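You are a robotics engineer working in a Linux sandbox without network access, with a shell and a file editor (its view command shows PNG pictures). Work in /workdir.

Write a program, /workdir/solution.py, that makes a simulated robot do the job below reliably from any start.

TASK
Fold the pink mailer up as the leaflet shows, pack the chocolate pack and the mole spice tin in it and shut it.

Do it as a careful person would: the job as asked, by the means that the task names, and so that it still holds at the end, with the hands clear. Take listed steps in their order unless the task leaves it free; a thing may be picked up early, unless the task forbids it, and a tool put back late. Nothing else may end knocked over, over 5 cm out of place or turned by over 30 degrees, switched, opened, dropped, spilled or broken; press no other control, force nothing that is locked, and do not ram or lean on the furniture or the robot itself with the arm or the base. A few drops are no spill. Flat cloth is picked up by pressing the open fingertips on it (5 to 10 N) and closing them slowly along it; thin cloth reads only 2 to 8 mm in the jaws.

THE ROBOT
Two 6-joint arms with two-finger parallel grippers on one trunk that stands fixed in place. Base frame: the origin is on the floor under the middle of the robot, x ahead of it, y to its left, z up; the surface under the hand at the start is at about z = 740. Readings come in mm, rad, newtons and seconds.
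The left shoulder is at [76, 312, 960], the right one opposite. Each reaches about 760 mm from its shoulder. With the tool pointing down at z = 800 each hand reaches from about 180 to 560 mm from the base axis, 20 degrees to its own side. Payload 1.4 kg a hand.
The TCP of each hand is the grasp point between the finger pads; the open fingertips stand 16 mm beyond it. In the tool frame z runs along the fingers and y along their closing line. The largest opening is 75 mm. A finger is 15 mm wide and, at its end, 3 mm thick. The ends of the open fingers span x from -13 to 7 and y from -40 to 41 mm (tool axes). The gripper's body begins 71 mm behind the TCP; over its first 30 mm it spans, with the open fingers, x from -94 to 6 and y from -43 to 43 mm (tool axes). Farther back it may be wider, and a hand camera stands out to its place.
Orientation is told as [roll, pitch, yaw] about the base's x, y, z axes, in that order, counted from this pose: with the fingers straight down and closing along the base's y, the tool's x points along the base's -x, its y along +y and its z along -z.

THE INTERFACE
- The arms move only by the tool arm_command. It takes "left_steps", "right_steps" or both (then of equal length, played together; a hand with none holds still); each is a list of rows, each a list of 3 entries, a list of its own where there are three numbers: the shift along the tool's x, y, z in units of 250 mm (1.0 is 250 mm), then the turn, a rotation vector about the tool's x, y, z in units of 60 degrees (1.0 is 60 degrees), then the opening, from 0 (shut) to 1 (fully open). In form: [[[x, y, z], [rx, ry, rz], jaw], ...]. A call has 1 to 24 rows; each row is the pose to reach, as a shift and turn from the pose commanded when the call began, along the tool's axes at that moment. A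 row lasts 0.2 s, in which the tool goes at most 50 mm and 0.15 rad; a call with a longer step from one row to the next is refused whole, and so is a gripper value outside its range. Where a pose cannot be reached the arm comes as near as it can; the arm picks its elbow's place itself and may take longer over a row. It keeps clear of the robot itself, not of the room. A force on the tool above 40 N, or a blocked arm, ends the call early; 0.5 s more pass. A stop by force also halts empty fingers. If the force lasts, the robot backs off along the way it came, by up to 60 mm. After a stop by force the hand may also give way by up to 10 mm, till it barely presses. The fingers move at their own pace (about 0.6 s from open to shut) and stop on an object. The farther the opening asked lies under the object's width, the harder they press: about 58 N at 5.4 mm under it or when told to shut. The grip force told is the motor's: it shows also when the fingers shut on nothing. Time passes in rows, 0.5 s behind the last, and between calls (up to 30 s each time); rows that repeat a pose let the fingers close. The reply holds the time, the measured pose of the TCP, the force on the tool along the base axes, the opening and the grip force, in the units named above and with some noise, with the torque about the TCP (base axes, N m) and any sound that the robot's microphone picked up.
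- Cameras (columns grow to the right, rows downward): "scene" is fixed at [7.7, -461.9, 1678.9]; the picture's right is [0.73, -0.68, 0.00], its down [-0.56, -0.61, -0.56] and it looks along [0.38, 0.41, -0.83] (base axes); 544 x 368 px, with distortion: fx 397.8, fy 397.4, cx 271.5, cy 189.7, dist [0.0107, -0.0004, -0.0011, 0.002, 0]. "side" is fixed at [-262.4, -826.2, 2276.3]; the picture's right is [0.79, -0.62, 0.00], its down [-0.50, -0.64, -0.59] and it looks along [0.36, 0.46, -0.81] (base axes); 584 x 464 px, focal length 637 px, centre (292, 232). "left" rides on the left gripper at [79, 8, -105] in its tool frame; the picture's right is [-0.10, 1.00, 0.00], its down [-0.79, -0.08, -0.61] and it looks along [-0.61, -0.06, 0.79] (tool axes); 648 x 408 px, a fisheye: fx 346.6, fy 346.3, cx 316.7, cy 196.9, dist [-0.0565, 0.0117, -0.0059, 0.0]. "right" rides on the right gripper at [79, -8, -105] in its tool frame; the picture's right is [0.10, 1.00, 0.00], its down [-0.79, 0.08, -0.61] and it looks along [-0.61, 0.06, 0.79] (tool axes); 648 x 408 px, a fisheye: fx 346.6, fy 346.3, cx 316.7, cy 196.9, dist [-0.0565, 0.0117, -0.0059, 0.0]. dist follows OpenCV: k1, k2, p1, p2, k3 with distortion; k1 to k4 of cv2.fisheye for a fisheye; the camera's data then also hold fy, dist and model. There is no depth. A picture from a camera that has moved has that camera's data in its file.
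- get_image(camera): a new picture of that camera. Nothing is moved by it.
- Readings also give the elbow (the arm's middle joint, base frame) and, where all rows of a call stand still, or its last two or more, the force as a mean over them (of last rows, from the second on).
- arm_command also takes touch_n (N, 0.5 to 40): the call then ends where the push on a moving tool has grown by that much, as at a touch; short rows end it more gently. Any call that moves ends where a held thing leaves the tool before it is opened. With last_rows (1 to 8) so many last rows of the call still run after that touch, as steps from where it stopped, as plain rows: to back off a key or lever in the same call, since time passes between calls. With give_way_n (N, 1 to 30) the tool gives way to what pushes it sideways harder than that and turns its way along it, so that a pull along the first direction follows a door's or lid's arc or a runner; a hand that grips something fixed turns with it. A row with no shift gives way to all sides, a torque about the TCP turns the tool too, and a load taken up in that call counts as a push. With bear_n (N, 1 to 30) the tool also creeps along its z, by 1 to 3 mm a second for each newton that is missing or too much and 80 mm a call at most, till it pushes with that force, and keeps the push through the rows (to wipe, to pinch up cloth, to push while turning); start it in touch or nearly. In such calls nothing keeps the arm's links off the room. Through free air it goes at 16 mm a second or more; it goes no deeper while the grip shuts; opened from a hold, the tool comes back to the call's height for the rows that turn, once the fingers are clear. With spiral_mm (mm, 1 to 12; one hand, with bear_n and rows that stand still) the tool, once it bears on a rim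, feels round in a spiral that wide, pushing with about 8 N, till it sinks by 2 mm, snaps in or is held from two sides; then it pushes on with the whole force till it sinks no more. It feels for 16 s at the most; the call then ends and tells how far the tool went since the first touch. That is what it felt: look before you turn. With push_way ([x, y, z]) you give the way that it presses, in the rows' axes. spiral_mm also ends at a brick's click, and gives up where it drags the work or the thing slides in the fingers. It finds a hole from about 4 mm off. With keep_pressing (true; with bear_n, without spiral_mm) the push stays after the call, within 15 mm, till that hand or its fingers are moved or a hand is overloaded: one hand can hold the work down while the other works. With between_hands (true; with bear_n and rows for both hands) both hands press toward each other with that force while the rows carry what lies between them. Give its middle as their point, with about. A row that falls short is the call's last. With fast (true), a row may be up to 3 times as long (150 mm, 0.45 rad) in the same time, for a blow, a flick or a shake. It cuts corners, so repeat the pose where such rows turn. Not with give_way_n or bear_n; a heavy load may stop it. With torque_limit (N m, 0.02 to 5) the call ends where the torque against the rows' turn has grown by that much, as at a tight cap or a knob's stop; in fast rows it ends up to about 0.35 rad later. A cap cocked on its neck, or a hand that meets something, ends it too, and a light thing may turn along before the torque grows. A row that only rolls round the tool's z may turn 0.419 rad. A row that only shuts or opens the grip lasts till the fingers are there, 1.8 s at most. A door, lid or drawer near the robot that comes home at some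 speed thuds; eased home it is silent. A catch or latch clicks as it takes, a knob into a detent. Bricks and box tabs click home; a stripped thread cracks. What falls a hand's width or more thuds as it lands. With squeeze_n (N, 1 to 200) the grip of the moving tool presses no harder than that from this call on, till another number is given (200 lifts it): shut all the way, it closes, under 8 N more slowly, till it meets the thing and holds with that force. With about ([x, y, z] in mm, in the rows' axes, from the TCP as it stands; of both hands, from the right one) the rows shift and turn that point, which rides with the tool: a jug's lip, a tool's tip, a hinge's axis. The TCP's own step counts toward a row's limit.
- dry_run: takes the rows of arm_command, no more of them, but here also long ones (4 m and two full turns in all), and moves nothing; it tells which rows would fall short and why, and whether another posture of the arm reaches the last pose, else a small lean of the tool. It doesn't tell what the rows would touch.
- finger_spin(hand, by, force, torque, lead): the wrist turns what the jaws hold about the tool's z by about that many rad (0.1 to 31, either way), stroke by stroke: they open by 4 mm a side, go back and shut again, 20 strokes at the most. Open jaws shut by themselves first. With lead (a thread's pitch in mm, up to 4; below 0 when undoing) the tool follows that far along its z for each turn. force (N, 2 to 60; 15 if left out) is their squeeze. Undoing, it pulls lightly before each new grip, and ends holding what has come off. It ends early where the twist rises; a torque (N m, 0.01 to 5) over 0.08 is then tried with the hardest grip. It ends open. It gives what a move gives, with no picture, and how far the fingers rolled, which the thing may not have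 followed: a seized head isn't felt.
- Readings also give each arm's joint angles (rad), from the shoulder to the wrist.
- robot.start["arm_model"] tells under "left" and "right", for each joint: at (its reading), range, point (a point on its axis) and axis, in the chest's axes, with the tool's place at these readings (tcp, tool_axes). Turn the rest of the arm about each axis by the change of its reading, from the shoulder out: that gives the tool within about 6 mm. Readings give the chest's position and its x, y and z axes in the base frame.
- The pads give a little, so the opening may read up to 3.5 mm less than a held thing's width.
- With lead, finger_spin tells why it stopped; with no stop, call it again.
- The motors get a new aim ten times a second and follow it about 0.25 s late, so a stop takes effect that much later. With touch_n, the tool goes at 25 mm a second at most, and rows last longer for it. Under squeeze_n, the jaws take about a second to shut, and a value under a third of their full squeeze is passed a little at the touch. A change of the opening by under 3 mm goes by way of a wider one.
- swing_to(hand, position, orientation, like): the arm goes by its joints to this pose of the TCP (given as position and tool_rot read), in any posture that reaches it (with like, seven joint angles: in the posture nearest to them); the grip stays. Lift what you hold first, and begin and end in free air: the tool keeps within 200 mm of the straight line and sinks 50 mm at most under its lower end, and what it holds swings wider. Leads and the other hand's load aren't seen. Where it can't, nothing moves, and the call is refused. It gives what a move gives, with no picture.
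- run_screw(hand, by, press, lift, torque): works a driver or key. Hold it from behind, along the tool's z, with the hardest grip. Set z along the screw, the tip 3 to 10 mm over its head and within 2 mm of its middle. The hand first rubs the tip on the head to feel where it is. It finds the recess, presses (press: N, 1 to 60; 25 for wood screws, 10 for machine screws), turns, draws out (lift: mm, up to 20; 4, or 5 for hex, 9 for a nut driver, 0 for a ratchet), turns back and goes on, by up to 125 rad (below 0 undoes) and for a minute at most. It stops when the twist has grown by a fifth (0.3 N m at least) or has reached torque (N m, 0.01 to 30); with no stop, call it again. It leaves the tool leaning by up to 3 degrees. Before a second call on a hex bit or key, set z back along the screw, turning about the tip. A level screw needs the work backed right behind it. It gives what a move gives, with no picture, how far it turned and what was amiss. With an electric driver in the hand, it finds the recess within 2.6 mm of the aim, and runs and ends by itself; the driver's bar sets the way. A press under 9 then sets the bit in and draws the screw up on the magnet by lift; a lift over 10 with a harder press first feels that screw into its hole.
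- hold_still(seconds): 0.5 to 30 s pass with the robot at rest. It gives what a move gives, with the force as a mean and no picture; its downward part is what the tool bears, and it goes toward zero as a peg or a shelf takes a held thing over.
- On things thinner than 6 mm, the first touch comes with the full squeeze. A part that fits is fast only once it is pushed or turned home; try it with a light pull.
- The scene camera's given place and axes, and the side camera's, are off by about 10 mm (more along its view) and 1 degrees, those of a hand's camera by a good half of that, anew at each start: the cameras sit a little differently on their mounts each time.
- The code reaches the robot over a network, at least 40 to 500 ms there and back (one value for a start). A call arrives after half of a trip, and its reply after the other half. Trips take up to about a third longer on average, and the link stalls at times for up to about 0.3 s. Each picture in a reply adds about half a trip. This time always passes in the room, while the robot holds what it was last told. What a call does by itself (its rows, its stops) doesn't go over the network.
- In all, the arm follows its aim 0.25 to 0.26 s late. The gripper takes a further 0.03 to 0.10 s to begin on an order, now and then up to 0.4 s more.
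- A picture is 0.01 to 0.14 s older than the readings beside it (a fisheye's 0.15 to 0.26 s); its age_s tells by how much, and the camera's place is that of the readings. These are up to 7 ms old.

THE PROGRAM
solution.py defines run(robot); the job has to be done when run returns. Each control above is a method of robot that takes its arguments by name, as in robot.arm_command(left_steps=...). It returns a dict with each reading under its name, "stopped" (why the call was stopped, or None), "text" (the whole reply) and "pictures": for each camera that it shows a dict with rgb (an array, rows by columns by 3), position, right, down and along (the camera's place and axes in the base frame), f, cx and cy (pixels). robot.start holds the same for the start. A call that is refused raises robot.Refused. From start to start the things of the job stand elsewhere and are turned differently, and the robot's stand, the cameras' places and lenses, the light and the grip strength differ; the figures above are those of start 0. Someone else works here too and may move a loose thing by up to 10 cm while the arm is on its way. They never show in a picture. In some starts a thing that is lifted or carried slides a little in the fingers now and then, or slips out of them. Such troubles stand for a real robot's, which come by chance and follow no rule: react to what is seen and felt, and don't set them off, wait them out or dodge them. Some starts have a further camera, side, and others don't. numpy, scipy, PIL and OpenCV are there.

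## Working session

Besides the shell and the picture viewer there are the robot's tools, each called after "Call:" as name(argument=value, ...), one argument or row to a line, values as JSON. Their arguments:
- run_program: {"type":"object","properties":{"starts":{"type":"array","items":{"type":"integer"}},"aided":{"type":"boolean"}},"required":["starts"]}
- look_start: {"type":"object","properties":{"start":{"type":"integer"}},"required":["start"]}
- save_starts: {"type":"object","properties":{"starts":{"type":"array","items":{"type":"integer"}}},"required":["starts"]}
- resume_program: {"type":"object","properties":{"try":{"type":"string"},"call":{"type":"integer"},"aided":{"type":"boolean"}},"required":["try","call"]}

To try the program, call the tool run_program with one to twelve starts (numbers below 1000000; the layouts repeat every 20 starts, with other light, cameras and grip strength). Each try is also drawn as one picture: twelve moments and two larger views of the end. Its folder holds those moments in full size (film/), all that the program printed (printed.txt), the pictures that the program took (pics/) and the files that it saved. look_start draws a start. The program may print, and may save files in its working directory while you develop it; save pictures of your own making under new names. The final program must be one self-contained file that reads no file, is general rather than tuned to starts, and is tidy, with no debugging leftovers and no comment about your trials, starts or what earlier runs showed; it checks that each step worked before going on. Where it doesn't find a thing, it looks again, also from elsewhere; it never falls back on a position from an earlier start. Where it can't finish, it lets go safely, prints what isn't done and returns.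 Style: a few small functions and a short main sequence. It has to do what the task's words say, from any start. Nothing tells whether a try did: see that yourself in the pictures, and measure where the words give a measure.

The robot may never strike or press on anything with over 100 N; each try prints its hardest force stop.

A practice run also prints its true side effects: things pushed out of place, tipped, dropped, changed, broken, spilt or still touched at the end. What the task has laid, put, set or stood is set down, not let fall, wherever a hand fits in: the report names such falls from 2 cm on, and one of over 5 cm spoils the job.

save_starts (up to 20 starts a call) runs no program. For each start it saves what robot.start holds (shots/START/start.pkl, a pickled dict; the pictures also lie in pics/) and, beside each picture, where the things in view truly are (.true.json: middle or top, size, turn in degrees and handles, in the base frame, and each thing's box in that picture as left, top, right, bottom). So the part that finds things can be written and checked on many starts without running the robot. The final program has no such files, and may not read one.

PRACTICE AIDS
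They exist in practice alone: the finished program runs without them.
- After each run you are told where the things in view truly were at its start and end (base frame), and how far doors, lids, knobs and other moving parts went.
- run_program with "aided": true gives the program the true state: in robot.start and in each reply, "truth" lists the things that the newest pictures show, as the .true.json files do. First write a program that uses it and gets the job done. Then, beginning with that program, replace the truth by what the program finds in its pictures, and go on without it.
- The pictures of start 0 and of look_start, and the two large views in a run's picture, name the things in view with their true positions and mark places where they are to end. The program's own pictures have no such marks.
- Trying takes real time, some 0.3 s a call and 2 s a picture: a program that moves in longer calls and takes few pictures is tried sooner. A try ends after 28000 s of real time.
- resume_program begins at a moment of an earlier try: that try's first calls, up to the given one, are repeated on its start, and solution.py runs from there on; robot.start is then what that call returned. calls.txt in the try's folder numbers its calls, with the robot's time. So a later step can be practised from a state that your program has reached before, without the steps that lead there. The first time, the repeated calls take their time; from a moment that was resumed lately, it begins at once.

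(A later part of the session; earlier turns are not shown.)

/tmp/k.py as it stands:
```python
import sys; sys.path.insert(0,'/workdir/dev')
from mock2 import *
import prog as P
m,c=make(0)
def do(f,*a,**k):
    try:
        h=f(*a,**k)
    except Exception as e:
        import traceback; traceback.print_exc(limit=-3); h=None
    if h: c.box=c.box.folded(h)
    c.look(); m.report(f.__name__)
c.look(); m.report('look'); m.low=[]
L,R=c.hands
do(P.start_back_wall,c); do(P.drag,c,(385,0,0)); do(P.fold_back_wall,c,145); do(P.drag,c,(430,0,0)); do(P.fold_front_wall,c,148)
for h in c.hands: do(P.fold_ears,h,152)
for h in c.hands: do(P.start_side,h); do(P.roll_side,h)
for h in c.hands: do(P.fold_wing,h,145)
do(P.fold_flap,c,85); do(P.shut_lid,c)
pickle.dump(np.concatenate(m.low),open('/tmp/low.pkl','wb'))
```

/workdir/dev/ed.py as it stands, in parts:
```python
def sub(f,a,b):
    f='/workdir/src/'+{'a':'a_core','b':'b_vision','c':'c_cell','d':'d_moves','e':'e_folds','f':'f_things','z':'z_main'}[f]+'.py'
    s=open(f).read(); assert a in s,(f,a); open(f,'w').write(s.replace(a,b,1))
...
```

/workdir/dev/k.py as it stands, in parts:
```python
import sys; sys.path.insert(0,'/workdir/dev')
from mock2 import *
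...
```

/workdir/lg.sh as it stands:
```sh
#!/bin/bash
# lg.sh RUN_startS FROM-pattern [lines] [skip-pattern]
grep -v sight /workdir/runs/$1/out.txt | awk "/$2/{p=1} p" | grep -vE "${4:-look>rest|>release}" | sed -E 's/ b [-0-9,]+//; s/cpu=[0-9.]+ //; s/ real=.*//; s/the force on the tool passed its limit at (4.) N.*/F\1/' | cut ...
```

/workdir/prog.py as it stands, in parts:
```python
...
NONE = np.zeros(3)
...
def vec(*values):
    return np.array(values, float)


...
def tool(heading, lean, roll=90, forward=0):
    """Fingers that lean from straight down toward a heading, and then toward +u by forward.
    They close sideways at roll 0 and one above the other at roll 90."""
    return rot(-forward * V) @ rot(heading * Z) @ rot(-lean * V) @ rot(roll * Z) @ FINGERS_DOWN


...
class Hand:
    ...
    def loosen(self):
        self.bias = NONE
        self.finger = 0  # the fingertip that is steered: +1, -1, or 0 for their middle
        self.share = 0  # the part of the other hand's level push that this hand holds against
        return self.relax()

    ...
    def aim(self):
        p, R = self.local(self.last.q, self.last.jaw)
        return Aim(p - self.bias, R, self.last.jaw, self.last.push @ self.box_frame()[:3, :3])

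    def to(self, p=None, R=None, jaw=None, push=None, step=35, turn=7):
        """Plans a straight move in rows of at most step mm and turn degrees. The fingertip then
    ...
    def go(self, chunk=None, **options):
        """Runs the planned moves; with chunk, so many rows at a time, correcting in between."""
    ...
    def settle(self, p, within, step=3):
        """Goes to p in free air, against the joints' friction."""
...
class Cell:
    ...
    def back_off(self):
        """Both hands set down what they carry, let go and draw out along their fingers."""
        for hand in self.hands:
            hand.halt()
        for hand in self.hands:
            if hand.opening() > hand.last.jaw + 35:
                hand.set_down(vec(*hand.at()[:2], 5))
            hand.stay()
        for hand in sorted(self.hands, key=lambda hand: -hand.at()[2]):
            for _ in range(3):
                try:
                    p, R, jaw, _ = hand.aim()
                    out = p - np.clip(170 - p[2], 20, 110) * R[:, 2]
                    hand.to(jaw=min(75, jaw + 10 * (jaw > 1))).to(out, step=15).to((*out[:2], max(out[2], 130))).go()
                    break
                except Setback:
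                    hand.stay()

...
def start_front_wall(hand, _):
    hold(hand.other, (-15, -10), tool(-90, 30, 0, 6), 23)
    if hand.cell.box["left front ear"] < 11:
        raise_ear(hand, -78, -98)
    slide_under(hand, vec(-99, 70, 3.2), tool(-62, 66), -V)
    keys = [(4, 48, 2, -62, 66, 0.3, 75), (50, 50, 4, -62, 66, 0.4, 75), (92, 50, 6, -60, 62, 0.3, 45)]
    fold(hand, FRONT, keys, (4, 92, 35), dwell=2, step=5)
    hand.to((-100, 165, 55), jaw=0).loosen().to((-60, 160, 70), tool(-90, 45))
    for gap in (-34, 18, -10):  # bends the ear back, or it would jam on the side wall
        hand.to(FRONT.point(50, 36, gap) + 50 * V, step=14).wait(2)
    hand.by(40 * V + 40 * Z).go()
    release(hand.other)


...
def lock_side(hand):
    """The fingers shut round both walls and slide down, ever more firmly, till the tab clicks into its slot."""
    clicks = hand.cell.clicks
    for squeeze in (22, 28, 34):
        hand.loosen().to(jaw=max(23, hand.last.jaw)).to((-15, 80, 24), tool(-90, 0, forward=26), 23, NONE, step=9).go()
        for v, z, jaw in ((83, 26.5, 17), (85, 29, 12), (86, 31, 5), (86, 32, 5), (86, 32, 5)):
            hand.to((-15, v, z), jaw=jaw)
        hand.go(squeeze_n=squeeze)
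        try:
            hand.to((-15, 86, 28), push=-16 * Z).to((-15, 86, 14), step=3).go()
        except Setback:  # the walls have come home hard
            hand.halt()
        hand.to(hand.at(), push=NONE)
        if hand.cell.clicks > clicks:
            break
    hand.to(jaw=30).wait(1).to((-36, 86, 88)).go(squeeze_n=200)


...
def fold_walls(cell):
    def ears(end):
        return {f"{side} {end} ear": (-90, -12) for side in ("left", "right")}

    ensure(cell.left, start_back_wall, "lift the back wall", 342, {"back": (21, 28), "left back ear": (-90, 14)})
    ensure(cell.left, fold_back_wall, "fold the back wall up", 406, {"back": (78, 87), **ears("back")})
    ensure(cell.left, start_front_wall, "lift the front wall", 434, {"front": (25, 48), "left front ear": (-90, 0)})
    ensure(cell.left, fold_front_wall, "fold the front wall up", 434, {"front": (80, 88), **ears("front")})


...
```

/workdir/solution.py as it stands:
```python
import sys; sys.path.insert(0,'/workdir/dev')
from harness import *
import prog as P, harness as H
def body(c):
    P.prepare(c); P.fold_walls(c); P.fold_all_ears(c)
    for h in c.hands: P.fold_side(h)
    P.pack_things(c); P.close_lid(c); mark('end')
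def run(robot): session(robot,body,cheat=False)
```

```bash
cd /workdir && ./lg.sh 076_start101 'MARK roll' 75; echo .....; ./lg.sh 076_start107 'MARK roll' 110 | tail -62
```

```text
MARK roll_side call=293 t=642
294 roll_side>hold: r 5.7,-8.9,1.8 e 1,0,2 r1 F -4,4,16 j0 box=0,0,-0
295 roll_side>hold: r 3.6,-8.6,-0.6 e 3,0,5 r1 F -7,8,24 j0 
296 roll_side>swing_back_wall: l 115.5,68.4,66.1 e 1,0,-2 r1 F -3,1,2 j0 box=1,1,-0
297 swing_back_wall>fold: l 95.0,68.2,79.4 e 0,0,1 r1 F 6,0,-2 j0 
298 swing_back_wall>fold: l 67.3,67.4,89.1 e 2,1,1 r1 F 5,0,-3 j0 BW=84
299 swing_back_wall>fold: l 64.4,68.2,89.6 e -4,0,2 r1 F 1,0,-2 j0 BW=86 box=2,2,-0
300 swing_back_wall>fold: l 63.6,68.3,89.5 e -3,0,2 r1 F 4,0,-2 j0 box=2,2,1
 dwell 
302 swing_back_wall>fold: l 90.5,66.5,82.4 e 3,1,-1 r1 F -6,-1,3 j0 BW=85
303 roll_side>swing_back_wall: l 38.6,224.9,107.9 e 1,0,2 r1 F 4,3,-2 j0 
304 roll_side>swing_front_wall: l -88.7,68.8,42.6 e 5,1,0 r1 F -1,2,3 j0 
305 swing_front_wall>fold: l -69.9,70.4,50.4 e -2,0,-1 r1 F -1,0,-4 j0 FW=85
306 swing_front_wall>fold: l -61.6,71.3,52.0 e -2,-1,0 r1 F -1,0,-4 j0 FW=93
307 swing_front_wall>fold: l -62.1,70.7,51.5 e -1,-1,1 r1 F -1,1,0 j0 
 dwell 
309 swing_front_wall>fold: l -61.2,72.3,51.6 e -2,-2,1 r1 F -2,-1,4 j0 
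310 roll_side>swing_front_wall: l -46.2,182.7,98.7 e -4,-3,1 r1 F 1,-2,-4 j0 FW=87 box=2,2,-0
311 attempt>roll_side: l -11.9,198.8,7.6 e -3,-1,1 r1 F 1,1,-0 j0 
312 roll_side>reach: l -16.1,185.5,31.9 e -2,-1,-1 r1 F 2,2,-2 j0 LOW=16 LWT=24 LIW=2 box=3,2,-0
313 roll_side>reach: l -21.7,170.7,51.7 e 1,1,1 r0 F 3,2,-2 j0 LOW=25 LWT=28 LIW=4 box=3,3,-0
314 roll_side>reach: l -27.1,157.5,74.6 e 3,1,-1 r1 F 3,3,-2 j0 LOW=36 LWT=32 LIW=5
315 roll_side>reach: l -26.6,133.9,85.4 e 3,2,-0 r1 F 3,2,-1 j0 LOW=49 LWT=36 LIW=7
316 roll_side>reach: l -25.3,112.9,95.2 e 1,0,1 r0 F 3,1,-1 j0 LOW=64 LWT=32 LIW=6
317 roll_side>reach: l -21.9,94.0,94.8 e -2,-2,0 r1 F -4,1,2 j50 LOW=77 LWT=31 LIW=5
318 roll_side>reach: l -21.3,74.5,86.9 e -3,-2,1 r1 F -2,2,3 j55 LOW=90 LWT=35 LIW=6
319 roll_side>reach: l -21.4,62.4,78.0 e -3,-2,2 r1 F 0,4,1 j43 LFE=94 LWT=61 LIW=9
320 roll_side>reach: l -24.2,55.6,63.8 e 0,-2,1 r0 F -1,2,3 j48 LFE=93 LWT=86 LIW=10
321 roll_side>reach: l -21.3,57.2,50.6 e -1,-1,1 r1 F 0,0,0 j42 BW=86 LWT=97 LIW=23
322 roll_side>reach: l -18.3,60.2,42.6 e -2,-1,-2 r1 F 1,0,4 j36 g5 LFE=92 LBE=91 LWT=98 LIW=36
323 roll_side>reach: l -15.9,64.9,31.9 e -2,-1,-1 r0 F -2,2,4 j28 LBE=90 LIW=53
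324 roll_side>reach: l -16.6,66.4,27.0 e -1,-1,0 r1 F 3,-1,1 j26 LIW=59
325 roll_side>lock_side: l -15.5,80.7,24.8 e 0,-1,-1 r0 F -3,2,3 j23 LFE=89 LBE=89 LOW=89 LWT=93 LIW=69
326 roll_side>lock_side: l -15.1,85.2,28.6 e 0,1,3 r1 F 2,0,-3 j13 g12 LFE=90 LBE=90 LOW=90 LWT=71 LIW=103
  EXTRA ['stopped in row 9 (left hand): F41
327 roll_side>lock_side: l -14.5,89.0,26.9 e 0,-3,-13 r1 F -3,2,11 j8.7 g40 lid=-1 LWT=72 LIW=108 box=4,3,-0
328 roll_side>lock_side: l -19.4,83.5,21.1 e 4,-3,3 r1 F 0,1,1 j23 LFE=89 LBE=89 LWT=77 LIW=102
  EXTRA ['heard: click']
329 roll_side>lock_side: l -20.6,88.4,24.9 e 6,-2,7 r1 F 4,-2,-3 j8.8 g40 BW=85 LFE=90 LBE=90 LWT=80 LIW=101
  EXTRA ['stopped in row 9 (left hand): F40
330 roll_side>lock_side: l -20.9,89.2,23.0 e 6,-3,-9 r1 F 0,-1,8 j8.8 g41 LIW=100
331 roll_side>lock_side: l -40.5,87.6,84.1 e 5,-2,4 r1 F 0,0,-2 j30 LFE=89 LBE=89 LIW=99
  SEE q=0.80 at 423.8,3.2,-0.0 err 0.7,-0.6,0.3 FW=86 BW=84 TF=-2(-2) LFE=94(+5) LBE=91(+2) LLW=14(+3) LOW=88(-2) LWT=61(-19) LIW=86(-13) RFE=94 RBE=93(-2)
MARK drag call=337 t=728
338 attempt>drag: l -20.8,83.9,66.8 e 1,1,-0 r0 F 0,1,10 j0 | r -9.2,123.1,4.0 e 1,-1,1 r1 F -3,2,10 j0 LFE=90 LBE=90 LWT=83 LIW=96 box=-1,1,-0
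339 attempt>drag: l -24.7,81.6,67.2 e -7,0,-0 r2 F 6,2,6 j0 | r -12.9,124.4,3.7 e -7,1,1 r1 F 6,1,8 j0 b 0,0,0 LFE=91 LBE=91 LWT=84 LIW=95 box=-2,0,1
340 attempt>drag: l -35.6,79.5,67.2 e -5,2,-0 r1 F 4,1,6 j0 | r -20.0,126.1,4.0 e -8,0,1 r2 F 5,0,8 j0 b -8,1,0 LWT=85 box=-12,-1,2
341 attempt>drag: l -23.4,83.0,89.1 e 0,0,1 r0 F -1,1,-2 j0 | r -9.1,124.0,88.2 e 1,-1,2 r0 F 0,0,-3 j0 LFE=89 LBE=89 box=-1,1,2
  SEE q=0.83 at 412.8,0.9,1.3 err 1.8,0.1,-0.4 FW=86 BW=84 LFE=95(+5) LBE=91(+2) LLW=12 LOW=88(-2) LWT=62(-23) LIW=86(-9) RFE=94 RBE=93(-2)
MARK seat_side call=344 t=745
345 seat_side>hold_rim: l -21.9,85.2,80.0 e 2,-1,1 r1 F -3,1,2 j0 box=-2,0,0
346 hold_rim>settle: l -20.7,84.8,74.2 e 1,0,-1 r1 F 1,1,1 j0 
347 seat_side>hold_rim: l -21.5,84.3,65.6 e 1,0,1 r1 F -4,3,16 j0 LFE=90 LBE=91 LWT=91 LIW=88 box=-1,0,0
348 seat_side>hold_rim: l -22.2,84.7,63.6 e 2,0,3 r1 F -6,4,22 j0 LFE=91 LWT=94 LIW=85
  SEE q=0.82 at 413.5,0.3,1.3 err 1.5,-0.5,-0.4 FW=86 BW=84 LFE=95(+6) LBE=91(+2) LLW=12 LOW=88(-2) LWT=62(-32) LIW=85 RFE=93 RBE=94
MARK start_side call=352 t=760
353 start_side>hold: l 5.1,-8.8,2.4 e 2,0,1 r1 F -4,4,15 j0 box=0,-1,-1
354 start_side>hold: l 5.0,-8.4,-0.3 e 2,-1,4 r1 F -7,8,25 j0 box=1,-2,-1
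355 scoop>settle: r -26.1,227.2,10.4 e 1,-1,-1 r1 F -3,-1,3 j75 
356 start_side>scoop: r -26.6,226.4,2.0 e 2,0,-6 r1 F -2,4,9 j74 
357 start_side>scoop: r -26.3,220.2,2.4 e 1,-6,-1 r1 F 2,12,6 j75 
359 start_side>scoop: r -25.7,149.0,100.4 e 1,-3,3 r1 F 4,3,-0 j75 RWT=48 RIW=14 box=1,-3,-1
360 attempt>start_side: r -25.5,248.9,89.3 e 0,1,1 r1 F 0,0,-3 j75 ROW=8 RIW=0 box=2,-3,-1
  SEE q=0.76 at 416.7,-2.2,0.7 err 0.7,0.0,0.0 FW=86 BW=84 LFE=90 LBE=90 LLW=12 LOW=90 LWT=90(-4) LIW=90(+5) RFE=94 RBE=93(-2) ROW=9 RWT=21
MARK roll_side call=364 t=791
365 roll_side>hold: l 5.6,-8.0,2.2 e 1,-1,1 r0 F -4,3,16 j0 box=0,-1,-0
366 roll_side>hold: l 4.0,-7.6,-0.0 e 3,-1,4 r1 F -5,6,24 j0 
367 attempt>roll_side: r -16.6,199.4,7.4 e 2,-1,2 r0 F 2,1,-3 j0 
368 roll_side>reach: r -19.6,183.7,31.6 e 2,1,-1 r0 F 0,1,-1 j0 ROW=15 RWT=26 RIW=3 box=1,-2,-0
369 roll_side>reach: r -21.2,171.9,52.7 e 0,0,-0 r0 F 4,2,-3 j0 ROW=25 RWT=29 RIW=4
370 roll_side>reach: r -24.8,157.4,75.5 e 1,2,-1 r1 F 1,2,-0 j0 ROW=35 RWT=35 RIW=6
371 roll_side>reach: r -25.1,133.8,85.9 e 1,2,-1 r1 F 3,3,-1 j0 ROW=46 RWT=43 RIW=8
372 roll_side>reach: r -24.6,113.0,95.2 e 1,0,1 r0 F 0,1,-2 j0 ROW=62 RWT=38 RIW=7
373 roll_side>reach: r -24.0,93.4,93.9 e 0,-1,1 r0 F -4,2,3 j49 ROW=76 RWT=37 RIW=6 box=1,-3,-0
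374 roll_side>reach: r -22.5,73.7,86.8 e -2,-1,1 r1 F -2,3,4 j55 ROW=90
.....
325 attempt>drag: l -38.1,82.1,67.1 e -1,4,-0 r1 F 5,-1,4 j0 | r -23.3,122.3,3.9 e -5,2,0 r1 F 6,0,7 j0 b -7,1,-0 LFE=89 LBE=89 LWT=89 box=-15,1,2
326 attempt>drag: l -25.3,83.6,89.1 e 0,0,1 r0 F 0,1,-3 j0 | r -10.4,120.9,88.3 e 1,0,2 r0 F 0,0,-2 j0 box=-3,2,2
  SEE q=0.78 at 410.6,1.8,1.7 err 1.6,-0.2,-0.2 FW=86 BW=83 lid=2(+3) LFE=91(+2) LBE=91 LLW=12 LOW=90 LWT=89 LIW=52(-38) RFE=92 RBE=92(-2)
MARK seat_side call=329 t=618
330 seat_side>hold_rim: l -21.7,84.4,80.7 e 2,0,-0 r0 F -3,2,1 j0 box=-2,0,0
331 hold_rim>settle: l -20.8,84.3,74.7 e 1,0,-1 r0 F 0,0,2 j0 
332 seat_side>hold_rim: l -21.5,83.5,65.2 e 2,1,1 r1 F -2,3,16 j0 lid=0 LFE=90 LBE=90 LWT=94 LIW=86 box=-2,-1,0
333 seat_side>hold_rim: l -22.2,84.0,64.0 e 2,0,3 r1 F -2,4,22 j0 LIW=85
  SEE q=0.78 at 411.3,1.5,1.6 err 1.3,0.5,-0.4 FW=86 BW=84 LFE=91(+2) LBE=91 LLW=12 LOW=90 LWT=89(-5) LIW=56(-29) RFE=92 RBE=92(-3)
MARK start_side call=337 t=630
338 start_side>hold: l 4.9,-8.4,2.1 e 2,-1,1 r1 F -6,4,16 j0 box=0,-1,-1
339 start_side>hold: l 3.8,-7.6,-0.3 e 3,-1,4 r1 F -7,7,26 j0 box=1,-2,-1
340 scoop>settle: r -26.3,225.9,11.3 e 1,0,-2 r0 F -2,-1,3 j75 
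341 start_side>scoop: r -26.2,224.9,1.7 e 1,1,-6 r1 F 0,2,8 j74 
342 start_side>scoop: r -26.2,220.6,1.9 e 1,-7,-0 r1 F 3,12,6 j75 
344 start_side>scoop: r -25.7,149.6,100.6 e 1,-4,3 r1 F 3,3,-2 j74 RWT=48 RIW=13 box=1,-3,-1
345 attempt>start_side: r -25.6,248.0,90.9 e 1,2,-1 r0 F 4,2,-1 j74 ROW=8 RIW=1
  SEE q=0.75 at 414.7,-1.3,1.2 err 1.7,-0.2,0.2 FW=86 BW=84 LFE=90 LBE=90 LLW=11 LOW=90 LWT=90(-4) LIW=90(+5) RFE=92 RBE=93(-2) ROW=8 RWT=21
MARK roll_side call=349 t=657
350 roll_side>hold: l 6.9,-9.1,2.3 e 0,0,1 r0 F -4,3,15 j0 box=1,-1,-0
351 roll_side>hold: l 4.7,-8.4,-0.1 e 2,-1,4 r1 F -5,5,23 j0 
352 attempt>roll_side: r -14.8,199.2,7.1 e 0,-1,2 r1 F 1,2,-3 j0 
353 roll_side>reach: r -18.5,184.4,31.5 e 1,1,-1 r0 F 1,1,-2 j0 ROW=15 RWT=26 RIW=3
354 roll_side>reach: r -21.2,170.2,53.1 e 0,2,-1 r1 F 3,3,-4 j0 ROW=25 RWT=30 RIW=4
355 roll_side>reach: r -24.5,158.4,74.5 e 0,1,-0 r1 F 4,2,-2 j0 ROW=34 RWT=36 RIW=6 box=1,-2,-0
356 roll_side>reach: r -25.0,135.5,86.0 e 1,1,-1 r0 F -3,1,0 j0 ROW=46 RWT=40 RIW=7
357 roll_side>reach: r -25.1,111.3,96.1 e 1,2,-0 r0 F 3,1,-3 j0 ROW=63 RWT=37
358 roll_side>reach: r -26.4,92.6,95.1 e 2,-1,0 r0 F 3,1,-0 j50 ROW=72 RWT=42 RIW=8
359 roll_side>reach: r -22.9,72.8,87.5 e -1,0,0 r0 F -3,1,4 j55 ROW=88 RWT=40
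360 roll_side>reach: r -21.3,65.4,75.9 e -3,-5,4 r2 F -2,5,2 j43 RFE=96 ROW=91 RWT=61 RIW=10
361 roll_side>reach: r -22.8,57.0,62.7 e -1,-3,2 r1 F -3,1,4 j48 RWT=88 RIW=9
362 roll_side>reach: r -20.9,57.0,50.8 e -1,-1,1 r0 F -1,2,1 j41 RFE=93 RBE=96 ROW=90 RWT=94 RIW=25
363 roll_side>reach: r -17.5,60.7,42.4 e -3,-1,-2 r1 F -2,2,4 j34 RFE=92 RBE=94 RWT=95 RIW=41
364 roll_side>reach: r -15.7,63.5,32.8 e -2,0,-2 r1 F -2,2,4 j28 RBE=93 RIW=56
365 roll_side>reach: r -15.9,65.7,27.6 e -1,-1,-1 r0 F 0,1,4 j26 RFE=91 RBE=91 ROW=89 RIW=62
366 roll_side>lock_side: r -14.7,79.9,25.0 e 0,0,-1 r0 F -2,4,3 j23 g2 RFE=90 RBE=90 RIW=66
367 roll_side>lock_side: r -14.4,86.1,29.7 e -1,0,2 r0 F 7,-4,-8 j8.8 g37 ROW=90 RWT=69 RIW=111 box=2,-2,-0
  EXTRA ['stopped in row 9 (right hand): F41
368 roll_side>lock_side: r -14.0,87.5,26.8 e -1,-1,-13 r1 F 1,0,8 j8.7 g37 LIW=86 RWT=71 RIW=109
369 roll_side>lock_side: r -20.5,84.3,21.6 e 6,-4,2 r1 F 2,-1,1 j23 RWT=69
370 roll_side>lock_side: r -20.1,88.1,24.3 e 5,-2,8 r1 F 5,-4,-7 j8.6 g35 RWT=68 RIW=112 box=3,-3,-0
371 roll_side>lock_side: r -25.3,90.4,14.2 e 10,-4,-0 r2 F -5,2,30 j8.6 g36 RWT=69 RIW=111
372 roll_side>lock_side: r -20.4,84.2,21.6 e 5,-4,2 r1 F -3,2,1 j23 RFE=89 RBE=89 RWT=70 RIW=107
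373 roll_side>lock_side: r -20.1,87.2,26.3 e 5,-1,6 r1 F 0,1,-3 j8.7 g37 RFE=90 RBE=90 RWT=69 RIW=111
374 roll_side>lock_side: r -25.3,91.3,15.6 e 10,-5,-2 r2 F -8,2,37 j8.7 g37 
375 roll_side>lock_side: r -42.2,88.5,85.0 e 6,-3,3 r1 F 2,0,-2 j30 RIW=109
  SEE q=0.72 at 418.6,-1.2,0.8 err 1.7,1.9,-0.1 FW=85 BW=84 LFE=90 LBE=90 LLW=11 LOW=90 LWT=90(-4) LIW=90(+4) RFE=93(+3) RBE=92(+3) ROW=88(-2) RWT=82(+12) RIW=70(-39)
MARK seat_side call=381 t=713
382 attempt>seat_side: r -20.3,83.5,39.9 e 0,-1,0 r0 F -3,2,1 j38 box=-2,-2,0
383 seat_side>lock_side: r -16.2,81.1,24.8 e 1,-1,-1 r0 F -2,0,2 j23 
384 seat_side>lock_side: r -15.0,85.6,30.8 e 0,0,1 r0 F 2,-2,1 j8.8 g40 RIW=110 box=-2,-1,0
  EXTRA ['heard: click']
385 seat_side>lock_side: r -17.9,88.1,17.9 e 3,-2,-4 r1 F -8,4,35 j9.2 g24 RWT=94 RIW=86 box=-1,0,0
386 seat_side>lock_side: r -36.4,85.1,85.1 e 0,1,3 r0 F 0,1,-1 j30 RFE=89 RBE=89 RWT=93
387 seat_side>hold_rim: r -22.5,84.3,80.8 e 3,0,-0 r0 F -1,1,2 j0 
388 hold_rim>settle: r -21.0,83.2,74.3 e 1,1,-1 r0 F -1,0,2 j0 
389 hold_rim>settle: r -21.1,84.8,73.8 e 1,1,-0 r0 F 1,0,1 j0 
390 seat_side>hold_rim: r -22.3,85.1,65.4 e 2,1,1 r0 F -3,2,11 j0 RFE=90 RBE=90
391 seat_side>hold_rim: r -24.0,84.5,63.3 e 4,1,3 r1 F -5,3,23 j0 RFE=91 RBE=91 RWT=94 RIW=85
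  SEE q=0.68 at 421.0,0.6,0.9 err 2.1,0.8,-0.0 FW=85 BW=84 LFE=90 LBE=90 LLW=11 LOW=90 LWT=90(-4) LIW=90(+4) RFE=93(+3) RBE=92(+3) ROW=90 RWT=83(-11) RIW=69(-17)
MARK drag call=395 t=738
396 attempt>drag: l -20.2,84.8,66.4 e 0,0,0 r0 F -2,2,9 j0 | r -20.7,85.1,66.0 e 1,-1,0 r0 F -1,1,9 j0 LFE=90 LBE=90 RFE=90 RBE=90 box=-2,-1,0
```

```bash
cd /workdir && cat dev/ed.py && cat > /tmp/e1.py <<'EOF'
import sys; sys.path.insert(0,'/workdir/dev')
from ed import *
sub('z','"fold the back wall up", 406','"fold the back wall up", 409')
sub('c','''            for _ in range(3):
                try:
                    p, R, jaw, _ = hand.aim()
                    out = p - np.clip(170 - p[2], 20, 110) * R[:, 2]
''','''            for slant in (1, 0.3, 0):
                try:
                    p, R, jaw, _ = hand.aim()
                    out = p - np.clip(170 - p[2], 20, 110) * R[:, 2] * (slant, slant, 1)
''')
sub('e','''        hand.loosen().to(jaw=max(23, hand.last.jaw)).to((-15, 80, 24), tool(-90, 0, forward=26), 23, NONE, step=9).go()
''','''        hand.loosen().to(jaw=max(23, hand.last.jaw)).to((-15, 80, 24), tool(-90, 0, forward=26), 23, NONE, step=9)
        hand.settle(vec(-15, 80, 24), (2.5, 2, 2))
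''')
sub('e','for gap in (-34, 18, -10):','for gap in (-34, 22, -10):')
EOF
python3 /tmp/e1.py && ./build.sh && python3 -m pyflakes prog.py 2>&1 | head; cat build.sh; python3 dev/k.py 2>&1 | tail -30
```

```text
def sub(f,a,b):
    f='/workdir/src/'+{'a':'a_core','b':'b_vision','c':'c_cell','d':'d_moves','e':'e_folds','f':'f_things','z':'z_main'}[f]+'.py'
    s=open(f).read(); assert a in s,(f,a); open(f,'w').write(s.replace(a,b,1))
def between(f,a,b,new):
    f='/workdir/src/'+{'a':'a_core','b':'b_vision','c':'c_cell','d':'d_moves','e':'e_folds','f':'f_things','z':'z_main'}[f]+'.py'
    s=open(f).read(); i=s.index(a); j=s.index(b,i) if b else len(s); open(f,'w').write(s[:i]+new+s[j:])
python3.13: No module named pyflakes
#!/bin/bash
cd /workdir; cat src/[a-z]_*.py > prog.py
== drag t=512 calls=252
== start_side t=539 calls=263
   start_side>hold lrail/left inner:2 lrail/left rim:2
   start_side>release lrail/left inner:2 lrail/left rim:2
== roll_side t=591 calls=292
   roll_side>hold lrail/left inner:2 lrail/left rim:2
   roll_side>reach rfing+/right inner:-1 rfing-/right inner:-1
   roll_side>lock_side>settle rfing+/front:-11 rfing+/right front ear:-8 rj5/other:11
   roll_side>lock_side rfing+/front:-10 rfing+/right front ear:-8 rfing-/right front ear:1 rj5/other:12
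   roll_side>release lrail/left inner:2 lrail/left rim:2 lj5/other:13
== drag t=602 calls=298
   drag rrail/right inner:-10 rrack/right inner:-4 rrail/right wing:-2 rrail/lid:-2
== roll_again t=652 calls=325
   roll_side>hold lrail/left inner:2 lrail/left rim:2
   roll_side>reach rfing-/right inner:-6 rfing+/right inner:-6 rfing-/right rim:-5 rfing-/right outer:0
   roll_side>lock_side>settle rfing+/right inner:-12 rfing+/front:-11 rfing-/right inner:-10 rfing+/right front ear:-8 rfing-/right outer:-1 rj5/other:11
   roll_side>lock_side rfing+/right inner:-12 rfing+/front:-10 rfing-/right inner:-10 rfing+/right front ear:-8 rfing-/right outer:-3 rfing-/right rim:-1 rfing-/right front ear:1 rj5/other:12
   roll_side>release lrail/left inner:2 lrail/left rim:2 lj5/other:13
== seat_side t=689 calls=343
   seat_side>lock_side>settle rfing+/right rim:-12 rfing+/front:-11 rfing+/right inner:-11 rfing+/right front ear:-8 rfing+/right outer:-5 rfing-/right outer:-0 rfing-/right rim:-0
   seat_side>lock_side rfing+/right rim:-12 rfing+/right inner:-11 rfing+/front:-10 rfing+/right front ear:-8 rfing+/right outer:-5 rfing-/right outer:-2 rfing-/right rim:-2 rfing-/right front ear:1
== drag t=699 calls=349
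== fold_wing l t=735 calls=366
   close_lid>fold_wing rfing-/flap:-10
== fold_wing r t=771 calls=383
   close_lid>fold_wing lfing+/flap:-10
== fold_flap l t=803 calls=396
   close_lid>fold_flap lfing+/flap:-1
== shut_lid l t=842 calls=412
   close_lid>shut_lid lfing+/flap:-13 lfing+/lid:-7 lrack/flap:-4 lfing+/left wing:1 lfing-/flap:2
```

```bash
cd /workdir && cp prog.py solution.py && cp prog.py /tmp/v1.py
```

```text
(no output)
```

Call:
run_program(
  starts=[202,203,204,205,206,208,210,219,200,207,213,215],
)

```text
start 202: the program ran to its end; ended at 1040 s after 570 calls; force stops 1, the hardest at 40 N; side effects: none; picture: runs/077_start202/film.png
truly, at the start (base frame, mm): pink mailer middle [336.0, 191.0, 741.0], turned -114.0 degrees; chocolate pack middle [547.0, 422.0, 750.0], turned -157.0 degrees; pink mailer inside top [340.0, 189.0, 743.0], turned -114.0 degrees; mole spice tin middle [462.0, -102.0, 750.0], turned -119.0 degrees; pink mailer left front ear middle [307.0, 323.0, 741.0], turned to -0.0 degrees (shut 90.0, open 0.0); pink mailer left outer wall middle [386.0, 300.0, 741.0], turned to -0.0 degrees (shut 90.0, open 0.0); pink mailer left wall top middle [400.0, 332.0, 741.0], turned to -0.0 degrees (shut 90.0, open 0.0); pink mailer front wall middle [261.0, 225.0, 741.0], turned to 0.0 degrees (shut 90.0, open 0.0); pink mailer left inner wall middle [415.0, 363.0, 741.0], turned to -0.0 degrees (shut 90.0, open 0.0); pink mailer left back ear middle [455.0, 255.0, 741.0], turned to 0.0 degrees (shut 90.0, open 0.0); pink mailer right front ear middle [218.0, 127.0, 741.0], turned to -0.0 degrees (shut 90.0, open 0.0); pink mailer back wall middle [412.0, 156.0, 741.0], turned to -0.0 degrees (shut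 90.0, open 0.0); pink mailer right outer wall middle [287.0, 82.0, 741.0], turned to -0.0 degrees (shut 90.0, open 0.0); pink mailer left lid wing middle [527.0, 214.0, 741.0], turned to 0.0 degrees (shut 90.0, open 0.0); pink mailer right wall top middle [272.0, 50.0, 741.0], turned to -0.0 degrees (shut 90.0, open 0.0); pink mailer right back ear middle [366.0, 59.0, 741.0], turned to 0.0 degrees (shut 90.0, open 0.0)
truly, at the end (base frame, mm): pink mailer middle [403.0, 10.0, 741.0], turned -90.0 degrees; chocolate pack middle [414.0, 6.0, 753.0], turned 88.0 degrees; pink mailer inside top [407.0, 10.0, 743.0], turned -90.0 degrees; mole spice tin middle [406.0, 11.0, 773.0], turned -155.0 degrees; pink mailer left wall top middle [402.0, 95.0, 804.0], turned to 93.0 degrees (shut 90.0, open 0.0); pink mailer right wall top middle [403.0, -75.0, 804.0], turned to 93.8 degrees (shut 90.0, open 0.0); pink mailer left front ear middle [372.0, 95.0, 773.0], turned to 89.4 degrees (shut 90.0, open 0.0); pink mailer right front ear middle [372.0, -75.0, 773.0], turned to 89.4 degrees (shut 90.0, open 0.0); pink mailer left outer wall middle [402.0, 98.0, 773.0], turned to 89.6 degrees (shut 90.0, open 0.0); pink mailer right outer wall middle [403.0, -79.0, 773.0], turned to 89.6 degrees (shut 90.0, open 0.0); pink mailer left lid wing middle [404.0, 87.0, 779.0], turned to 90.8 degrees (shut 90.0, open 0.0); pink mailer right lid wing middle [404.0, -67.0, 779.0], turned to 89.3 degrees (shut 90.0, open 0.0); pink mailer left inner wall middle [402.0, 91.0, 773.0], turned to 86.4 degrees (shut 90.0, open 0.0); pink mailer right inner wall middle [403.0, -71.0, 773.0], turned to 85.5 degrees (shut 90.0, open 0.0); pink mailer left back ear middle [431.0, 95.0, 771.0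], turned to 89.5 degrees (shut 90.0, open 0.0); pink mailer right back ear middle [431.0, -75.0, 771.0], turned to 89.5 degrees (shut 90.0, open 0.0)
truly, parts that move: pink mailer left front ear turns from 90 (shut) to 0 (open) degrees: -0 at the start, -31.3 to 156.6 on the way, 89.4 at the end; pink mailer left outer wall turns from 90 (shut) to 0 (open) degrees: -0 at the start, -3.5 to 90.5 on the way, 89.6 at the end; pink mailer left wall top turns from 90 (shut) to 0 (open) degrees: -0 at the start, -0 to 95 on the way, 93 at the end; pink mailer front wall turns from 90 (shut) to 0 (open) degrees: 0 at the start, 0 to 147.9 on the way, 86.4 at the end; pink mailer left inner wall turns from 90 (shut) to 0 (open) degrees: -0 at the start, -1.6 to 109.9 on the way, 86.4 at the end; pink mailer left back ear turns from 90 (shut) to 0 (open) degrees: 0 at the start, -24.2 to 161.3 on the way, 89.5 at the end; pink mailer right front ear turns from 90 (shut) to 0 (open) degrees: -0 at the start, -31.4 to 161 on the way, 89.4 at the end; pink mailer back wall turns from 90 (shut) to 0 (open) degrees: -0 at the start, -0 to 145.1 on the way, 91.2 at the end

start 203: the program ran to its end; ended at 1035 s after 584 calls; force stops 1, the hardest at 40 N; side effects: none; picture: runs/077_start203/film.png
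truly, at the start (base frame, mm): pink mailer middle [392.0, -38.0, 741.0], turned -129.0 degrees; chocolate pack middle [356.0, 235.0, 750.0], turned 42.0 degrees; pink mailer inside top [396.0, -41.0, 743.0], turned -129.0 degrees; mole spice tin middle [637.0, -272.0, 750.0], turned -164.0 degrees; pink mailer front wall middle [328.0, 14.0, 741.0], turned to 0.0 degrees (shut 90.0, open 0.0); pink mailer left front ear middle [397.0, 97.0, 741.0], turned to -0.0 degrees (shut 90.0, open 0.0); pink mailer right front ear middle [261.0, -71.0, 741.0], turned to -0.0 degrees (shut 90.0, open 0.0); pink mailer left outer wall middle [468.0, 55.0, 741.0], turned to -0.0 degrees (shut 90.0, open 0.0); pink mailer left wall top middle [490.0, 82.0, 741.0], turned to -0.0 degrees (shut 90.0, open 0.0); pink mailer right outer wall middle [317.0, -132.0, 741.0], turned to -0.0 degrees (shut 90.0, open 0.0); pink mailer left inner wall middle [511.0, 109.0, 741.0], turned to -0.0 degrees (shut 90.0, open 0.0); pink mailer right wall top middle [295.0, -159.0, 741.0], turned to -0.0 degrees (shut 90.0, open 0.0); pink mailer back wall middle [457.0, -91.0, 741.0], turned to -0.0 degrees (shut 90.0, open 0.0); pink mailer left back ear middle [524.0, -6.0, 741.0], turned to 0.0 degrees (shut 90.0, open 0.0); pink mailer right inner wall middle [274.0, -185.0, 741.0], turned to -0.0 degrees (shut 90.0, open 0.0); pink mailer right back ear middle [388.0, -173.0, 741.0], turned to 0.0 degrees (shut 90.0, open 0.0)
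truly, at the end (base frame, mm): pink mailer middle [410.0, -5.0, 741.0], turned -91.0 degrees; chocolate pack middle [418.0, -5.0, 753.0], turned -90.0 degrees; pink mailer inside top [414.0, -5.0, 743.0], turned -91.0 degrees; mole spice tin middle [411.0, -5.0, 773.0], turned -178.0 degrees; pink mailer left wall top middle [411.0, 80.0, 804.0], turned to 92.9 degrees (shut 90.0, open 0.0); pink mailer right wall top middle [409.0, -90.0, 804.0], turned to 93.9 degrees (shut 90.0, open 0.0); pink mailer left front ear middle [381.0, 80.0, 773.0], turned to 89.4 degrees (shut 90.0, open 0.0); pink mailer right front ear middle [379.0, -90.0, 773.0], turned to 89.4 degrees (shut 90.0, open 0.0); pink mailer left outer wall middle [411.0, 84.0, 773.0], turned to 89.6 degrees (shut 90.0, open 0.0); pink mailer left lid wing middle [413.0, 71.0, 779.0], turned to 93.3 degrees (shut 90.0, open 0.0); pink mailer right outer wall middle [409.0, -94.0, 773.0], turned to 89.6 degrees (shut 90.0, open 0.0); pink mailer left inner wall middle [411.0, 76.0, 774.0], turned to 86.5 degrees (shut 90.0, open 0.0); pink mailer right lid wing middle [411.0, -82.0, 779.0], turned to 90.5 degrees (shut 90.0, open 0.0); pink mailer right inner wall middle [409.0, -86.0, 773.0], turned to 85.4 degrees (shut 90.0, open 0.0); pink mailer left back ear middle [440.0, 80.0, 771.0], turned to 89.5 degrees (shut 90.0, open 0.0); pink mailer right back ear middle [438.0, -90.0, 771.0], turned to 89.6 degrees (shut 90.0, open 0.0)
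truly, parts that move: pink mailer front wall turns from 90 (shut) to 0 (open) degrees: 0 at the start, 0 to 149.1 on the way, 87 at the end; pink mailer left front ear turns from 90 (shut) to 0 (open) degrees: -0 at the start, -34.2 to 157.5 on the way, 89.4 at the end; pink mailer right front ear turns from 90 (shut) to 0 (open) degrees: -0 at the start, -36.9 to 159.4 on the way, 89.4 at the end; pink mailer left outer wall turns from 90 (shut) to 0 (open) degrees: -0 at the start, -3.2 to 90.5 on the way, 89.6 at the end; pink mailer left wall top turns from 90 (shut) to 0 (open) degrees: -0 at the start, -0 to 95.7 on the way, 92.9 at the end; pink mailer right outer wall turns from 90 (shut) to 0 (open) degrees: -0 at the start, -0 to 90.5 on the way, 89.6 at the end; pink mailer left inner wall turns from 90 (shut) to 0 (open) degrees: -0 at the start, -0.1 to 110.2 on the way, 86.5 at the end; pink mailer right wall top turns from 90 (shut) to 0 (open) degrees: -0 at the start, -0 to 94.7 on the way, 93.9 at the end

start 204: the program ran to its end; ended at 945 s after 540 calls; force stops 1, the hardest at 40 N; side effects: none; picture: runs/077_start204/film.png
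truly, at the start (base frame, mm): pink mailer middle [348.0, -1.0, 741.0], turned -100.0 degrees; chocolate pack middle [493.0, 284.0, 750.0], turned 46.0 degrees; pink mailer inside top [352.0, -2.0, 743.0], turned -100.0 degrees; mole spice tin middle [489.0, -240.0, 750.0], turned -161.0 degrees; pink mailer left front ear middle [286.0, 119.0, 741.0], turned to -0.0 degrees (shut 90.0, open 0.0); pink mailer left outer wall middle [368.0, 117.0, 741.0], turned to -0.0 degrees (shut 90.0, open 0.0); pink mailer left wall top middle [374.0, 152.0, 741.0], turned to -0.0 degrees (shut 90.0, open 0.0); pink mailer left inner wall middle [380.0, 185.0, 741.0], turned to -0.0 degrees (shut 90.0, open 0.0); pink mailer front wall middle [267.0, 13.0, 741.0], turned to 0.0 degrees (shut 90.0, open 0.0); pink mailer left back ear middle [447.0, 92.0, 741.0], turned to 0.0 degrees (shut 90.0, open 0.0); pink mailer back wall middle [430.0, -15.0, 741.0], turned to -0.0 degrees (shut 90.0, open 0.0); pink mailer left lid wing middle [527.0, 71.0, 741.0], turned to 0.0 degrees (shut 90.0, open 0.0); pink mailer right front ear middle [250.0, -93.0, 741.0], turned to -0.0 degrees (shut 90.0, open 0.0); pink mailer right outer wall middle [329.0, -119.0, 741.0], turned to -0.0 degrees (shut 90.0, open 0.0); pink mailer lid middle [511.0, -28.0, 741.0], turned to -0.0 degrees (shut 90.0, open 0.0); pink mailer right back ear middle [411.0, -120.0, 741.0], turned to 0.0 degrees (shut 90.0, open 0.0)
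truly, at the end (base frame, mm): pink mailer middle [403.0, -2.0, 741.0], turned -90.0 degrees; chocolate pack middle [412.0, -4.0, 753.0], turned -90.0 degrees; pink mailer inside top [407.0, -2.0, 743.0], turned -90.0 degrees; pink mailer left wall top middle [403.0, 83.0, 804.0], turned to 92.9 degrees (shut 90.0, open 0.0); pink mailer right wall top middle [402.0, -87.0, 804.0], turned to 93.9 degrees (shut 90.0, open 0.0); pink mailer left front ear middle [372.0, 83.0, 773.0], turned to 89.4 degrees (shut 90.0, open 0.0); pink mailer right front ear middle [371.0, -87.0, 773.0], turned to 89.4 degrees (shut 90.0, open 0.0); pink mailer left outer wall middle [403.0, 87.0, 773.0], turned to 89.6 degrees (shut 90.0, open 0.0); pink mailer right outer wall middle [402.0, -90.0, 773.0], turned to 89.6 degrees (shut 90.0, open 0.0); pink mailer left lid wing middle [405.0, 75.0, 779.0], turned to 89.0 degrees (shut 90.0, open 0.0); pink mailer right lid wing middle [404.0, -79.0, 779.0], turned to 90.6 degrees (shut 90.0, open 0.0); pink mailer left inner wall middle [403.0, 79.0, 774.0], turned to 86.4 degrees (shut 90.0, open 0.0); pink mailer right inner wall middle [402.0, -83.0, 773.0], turned to 85.4 degrees (shut 90.0, open 0.0); pink mailer left back ear middle [431.0, 83.0, 771.0], turned to 89.5 degrees (shut 90.0, open 0.0); pink mailer lid middle [403.0, -2.0, 802.0], turned to 91.4 degrees (shut 90.0, open 0.0); pink mailer front wall middle [349.0, -2.0, 773.0], turned to 85.5 degrees (shut 90.0, open 0.0)
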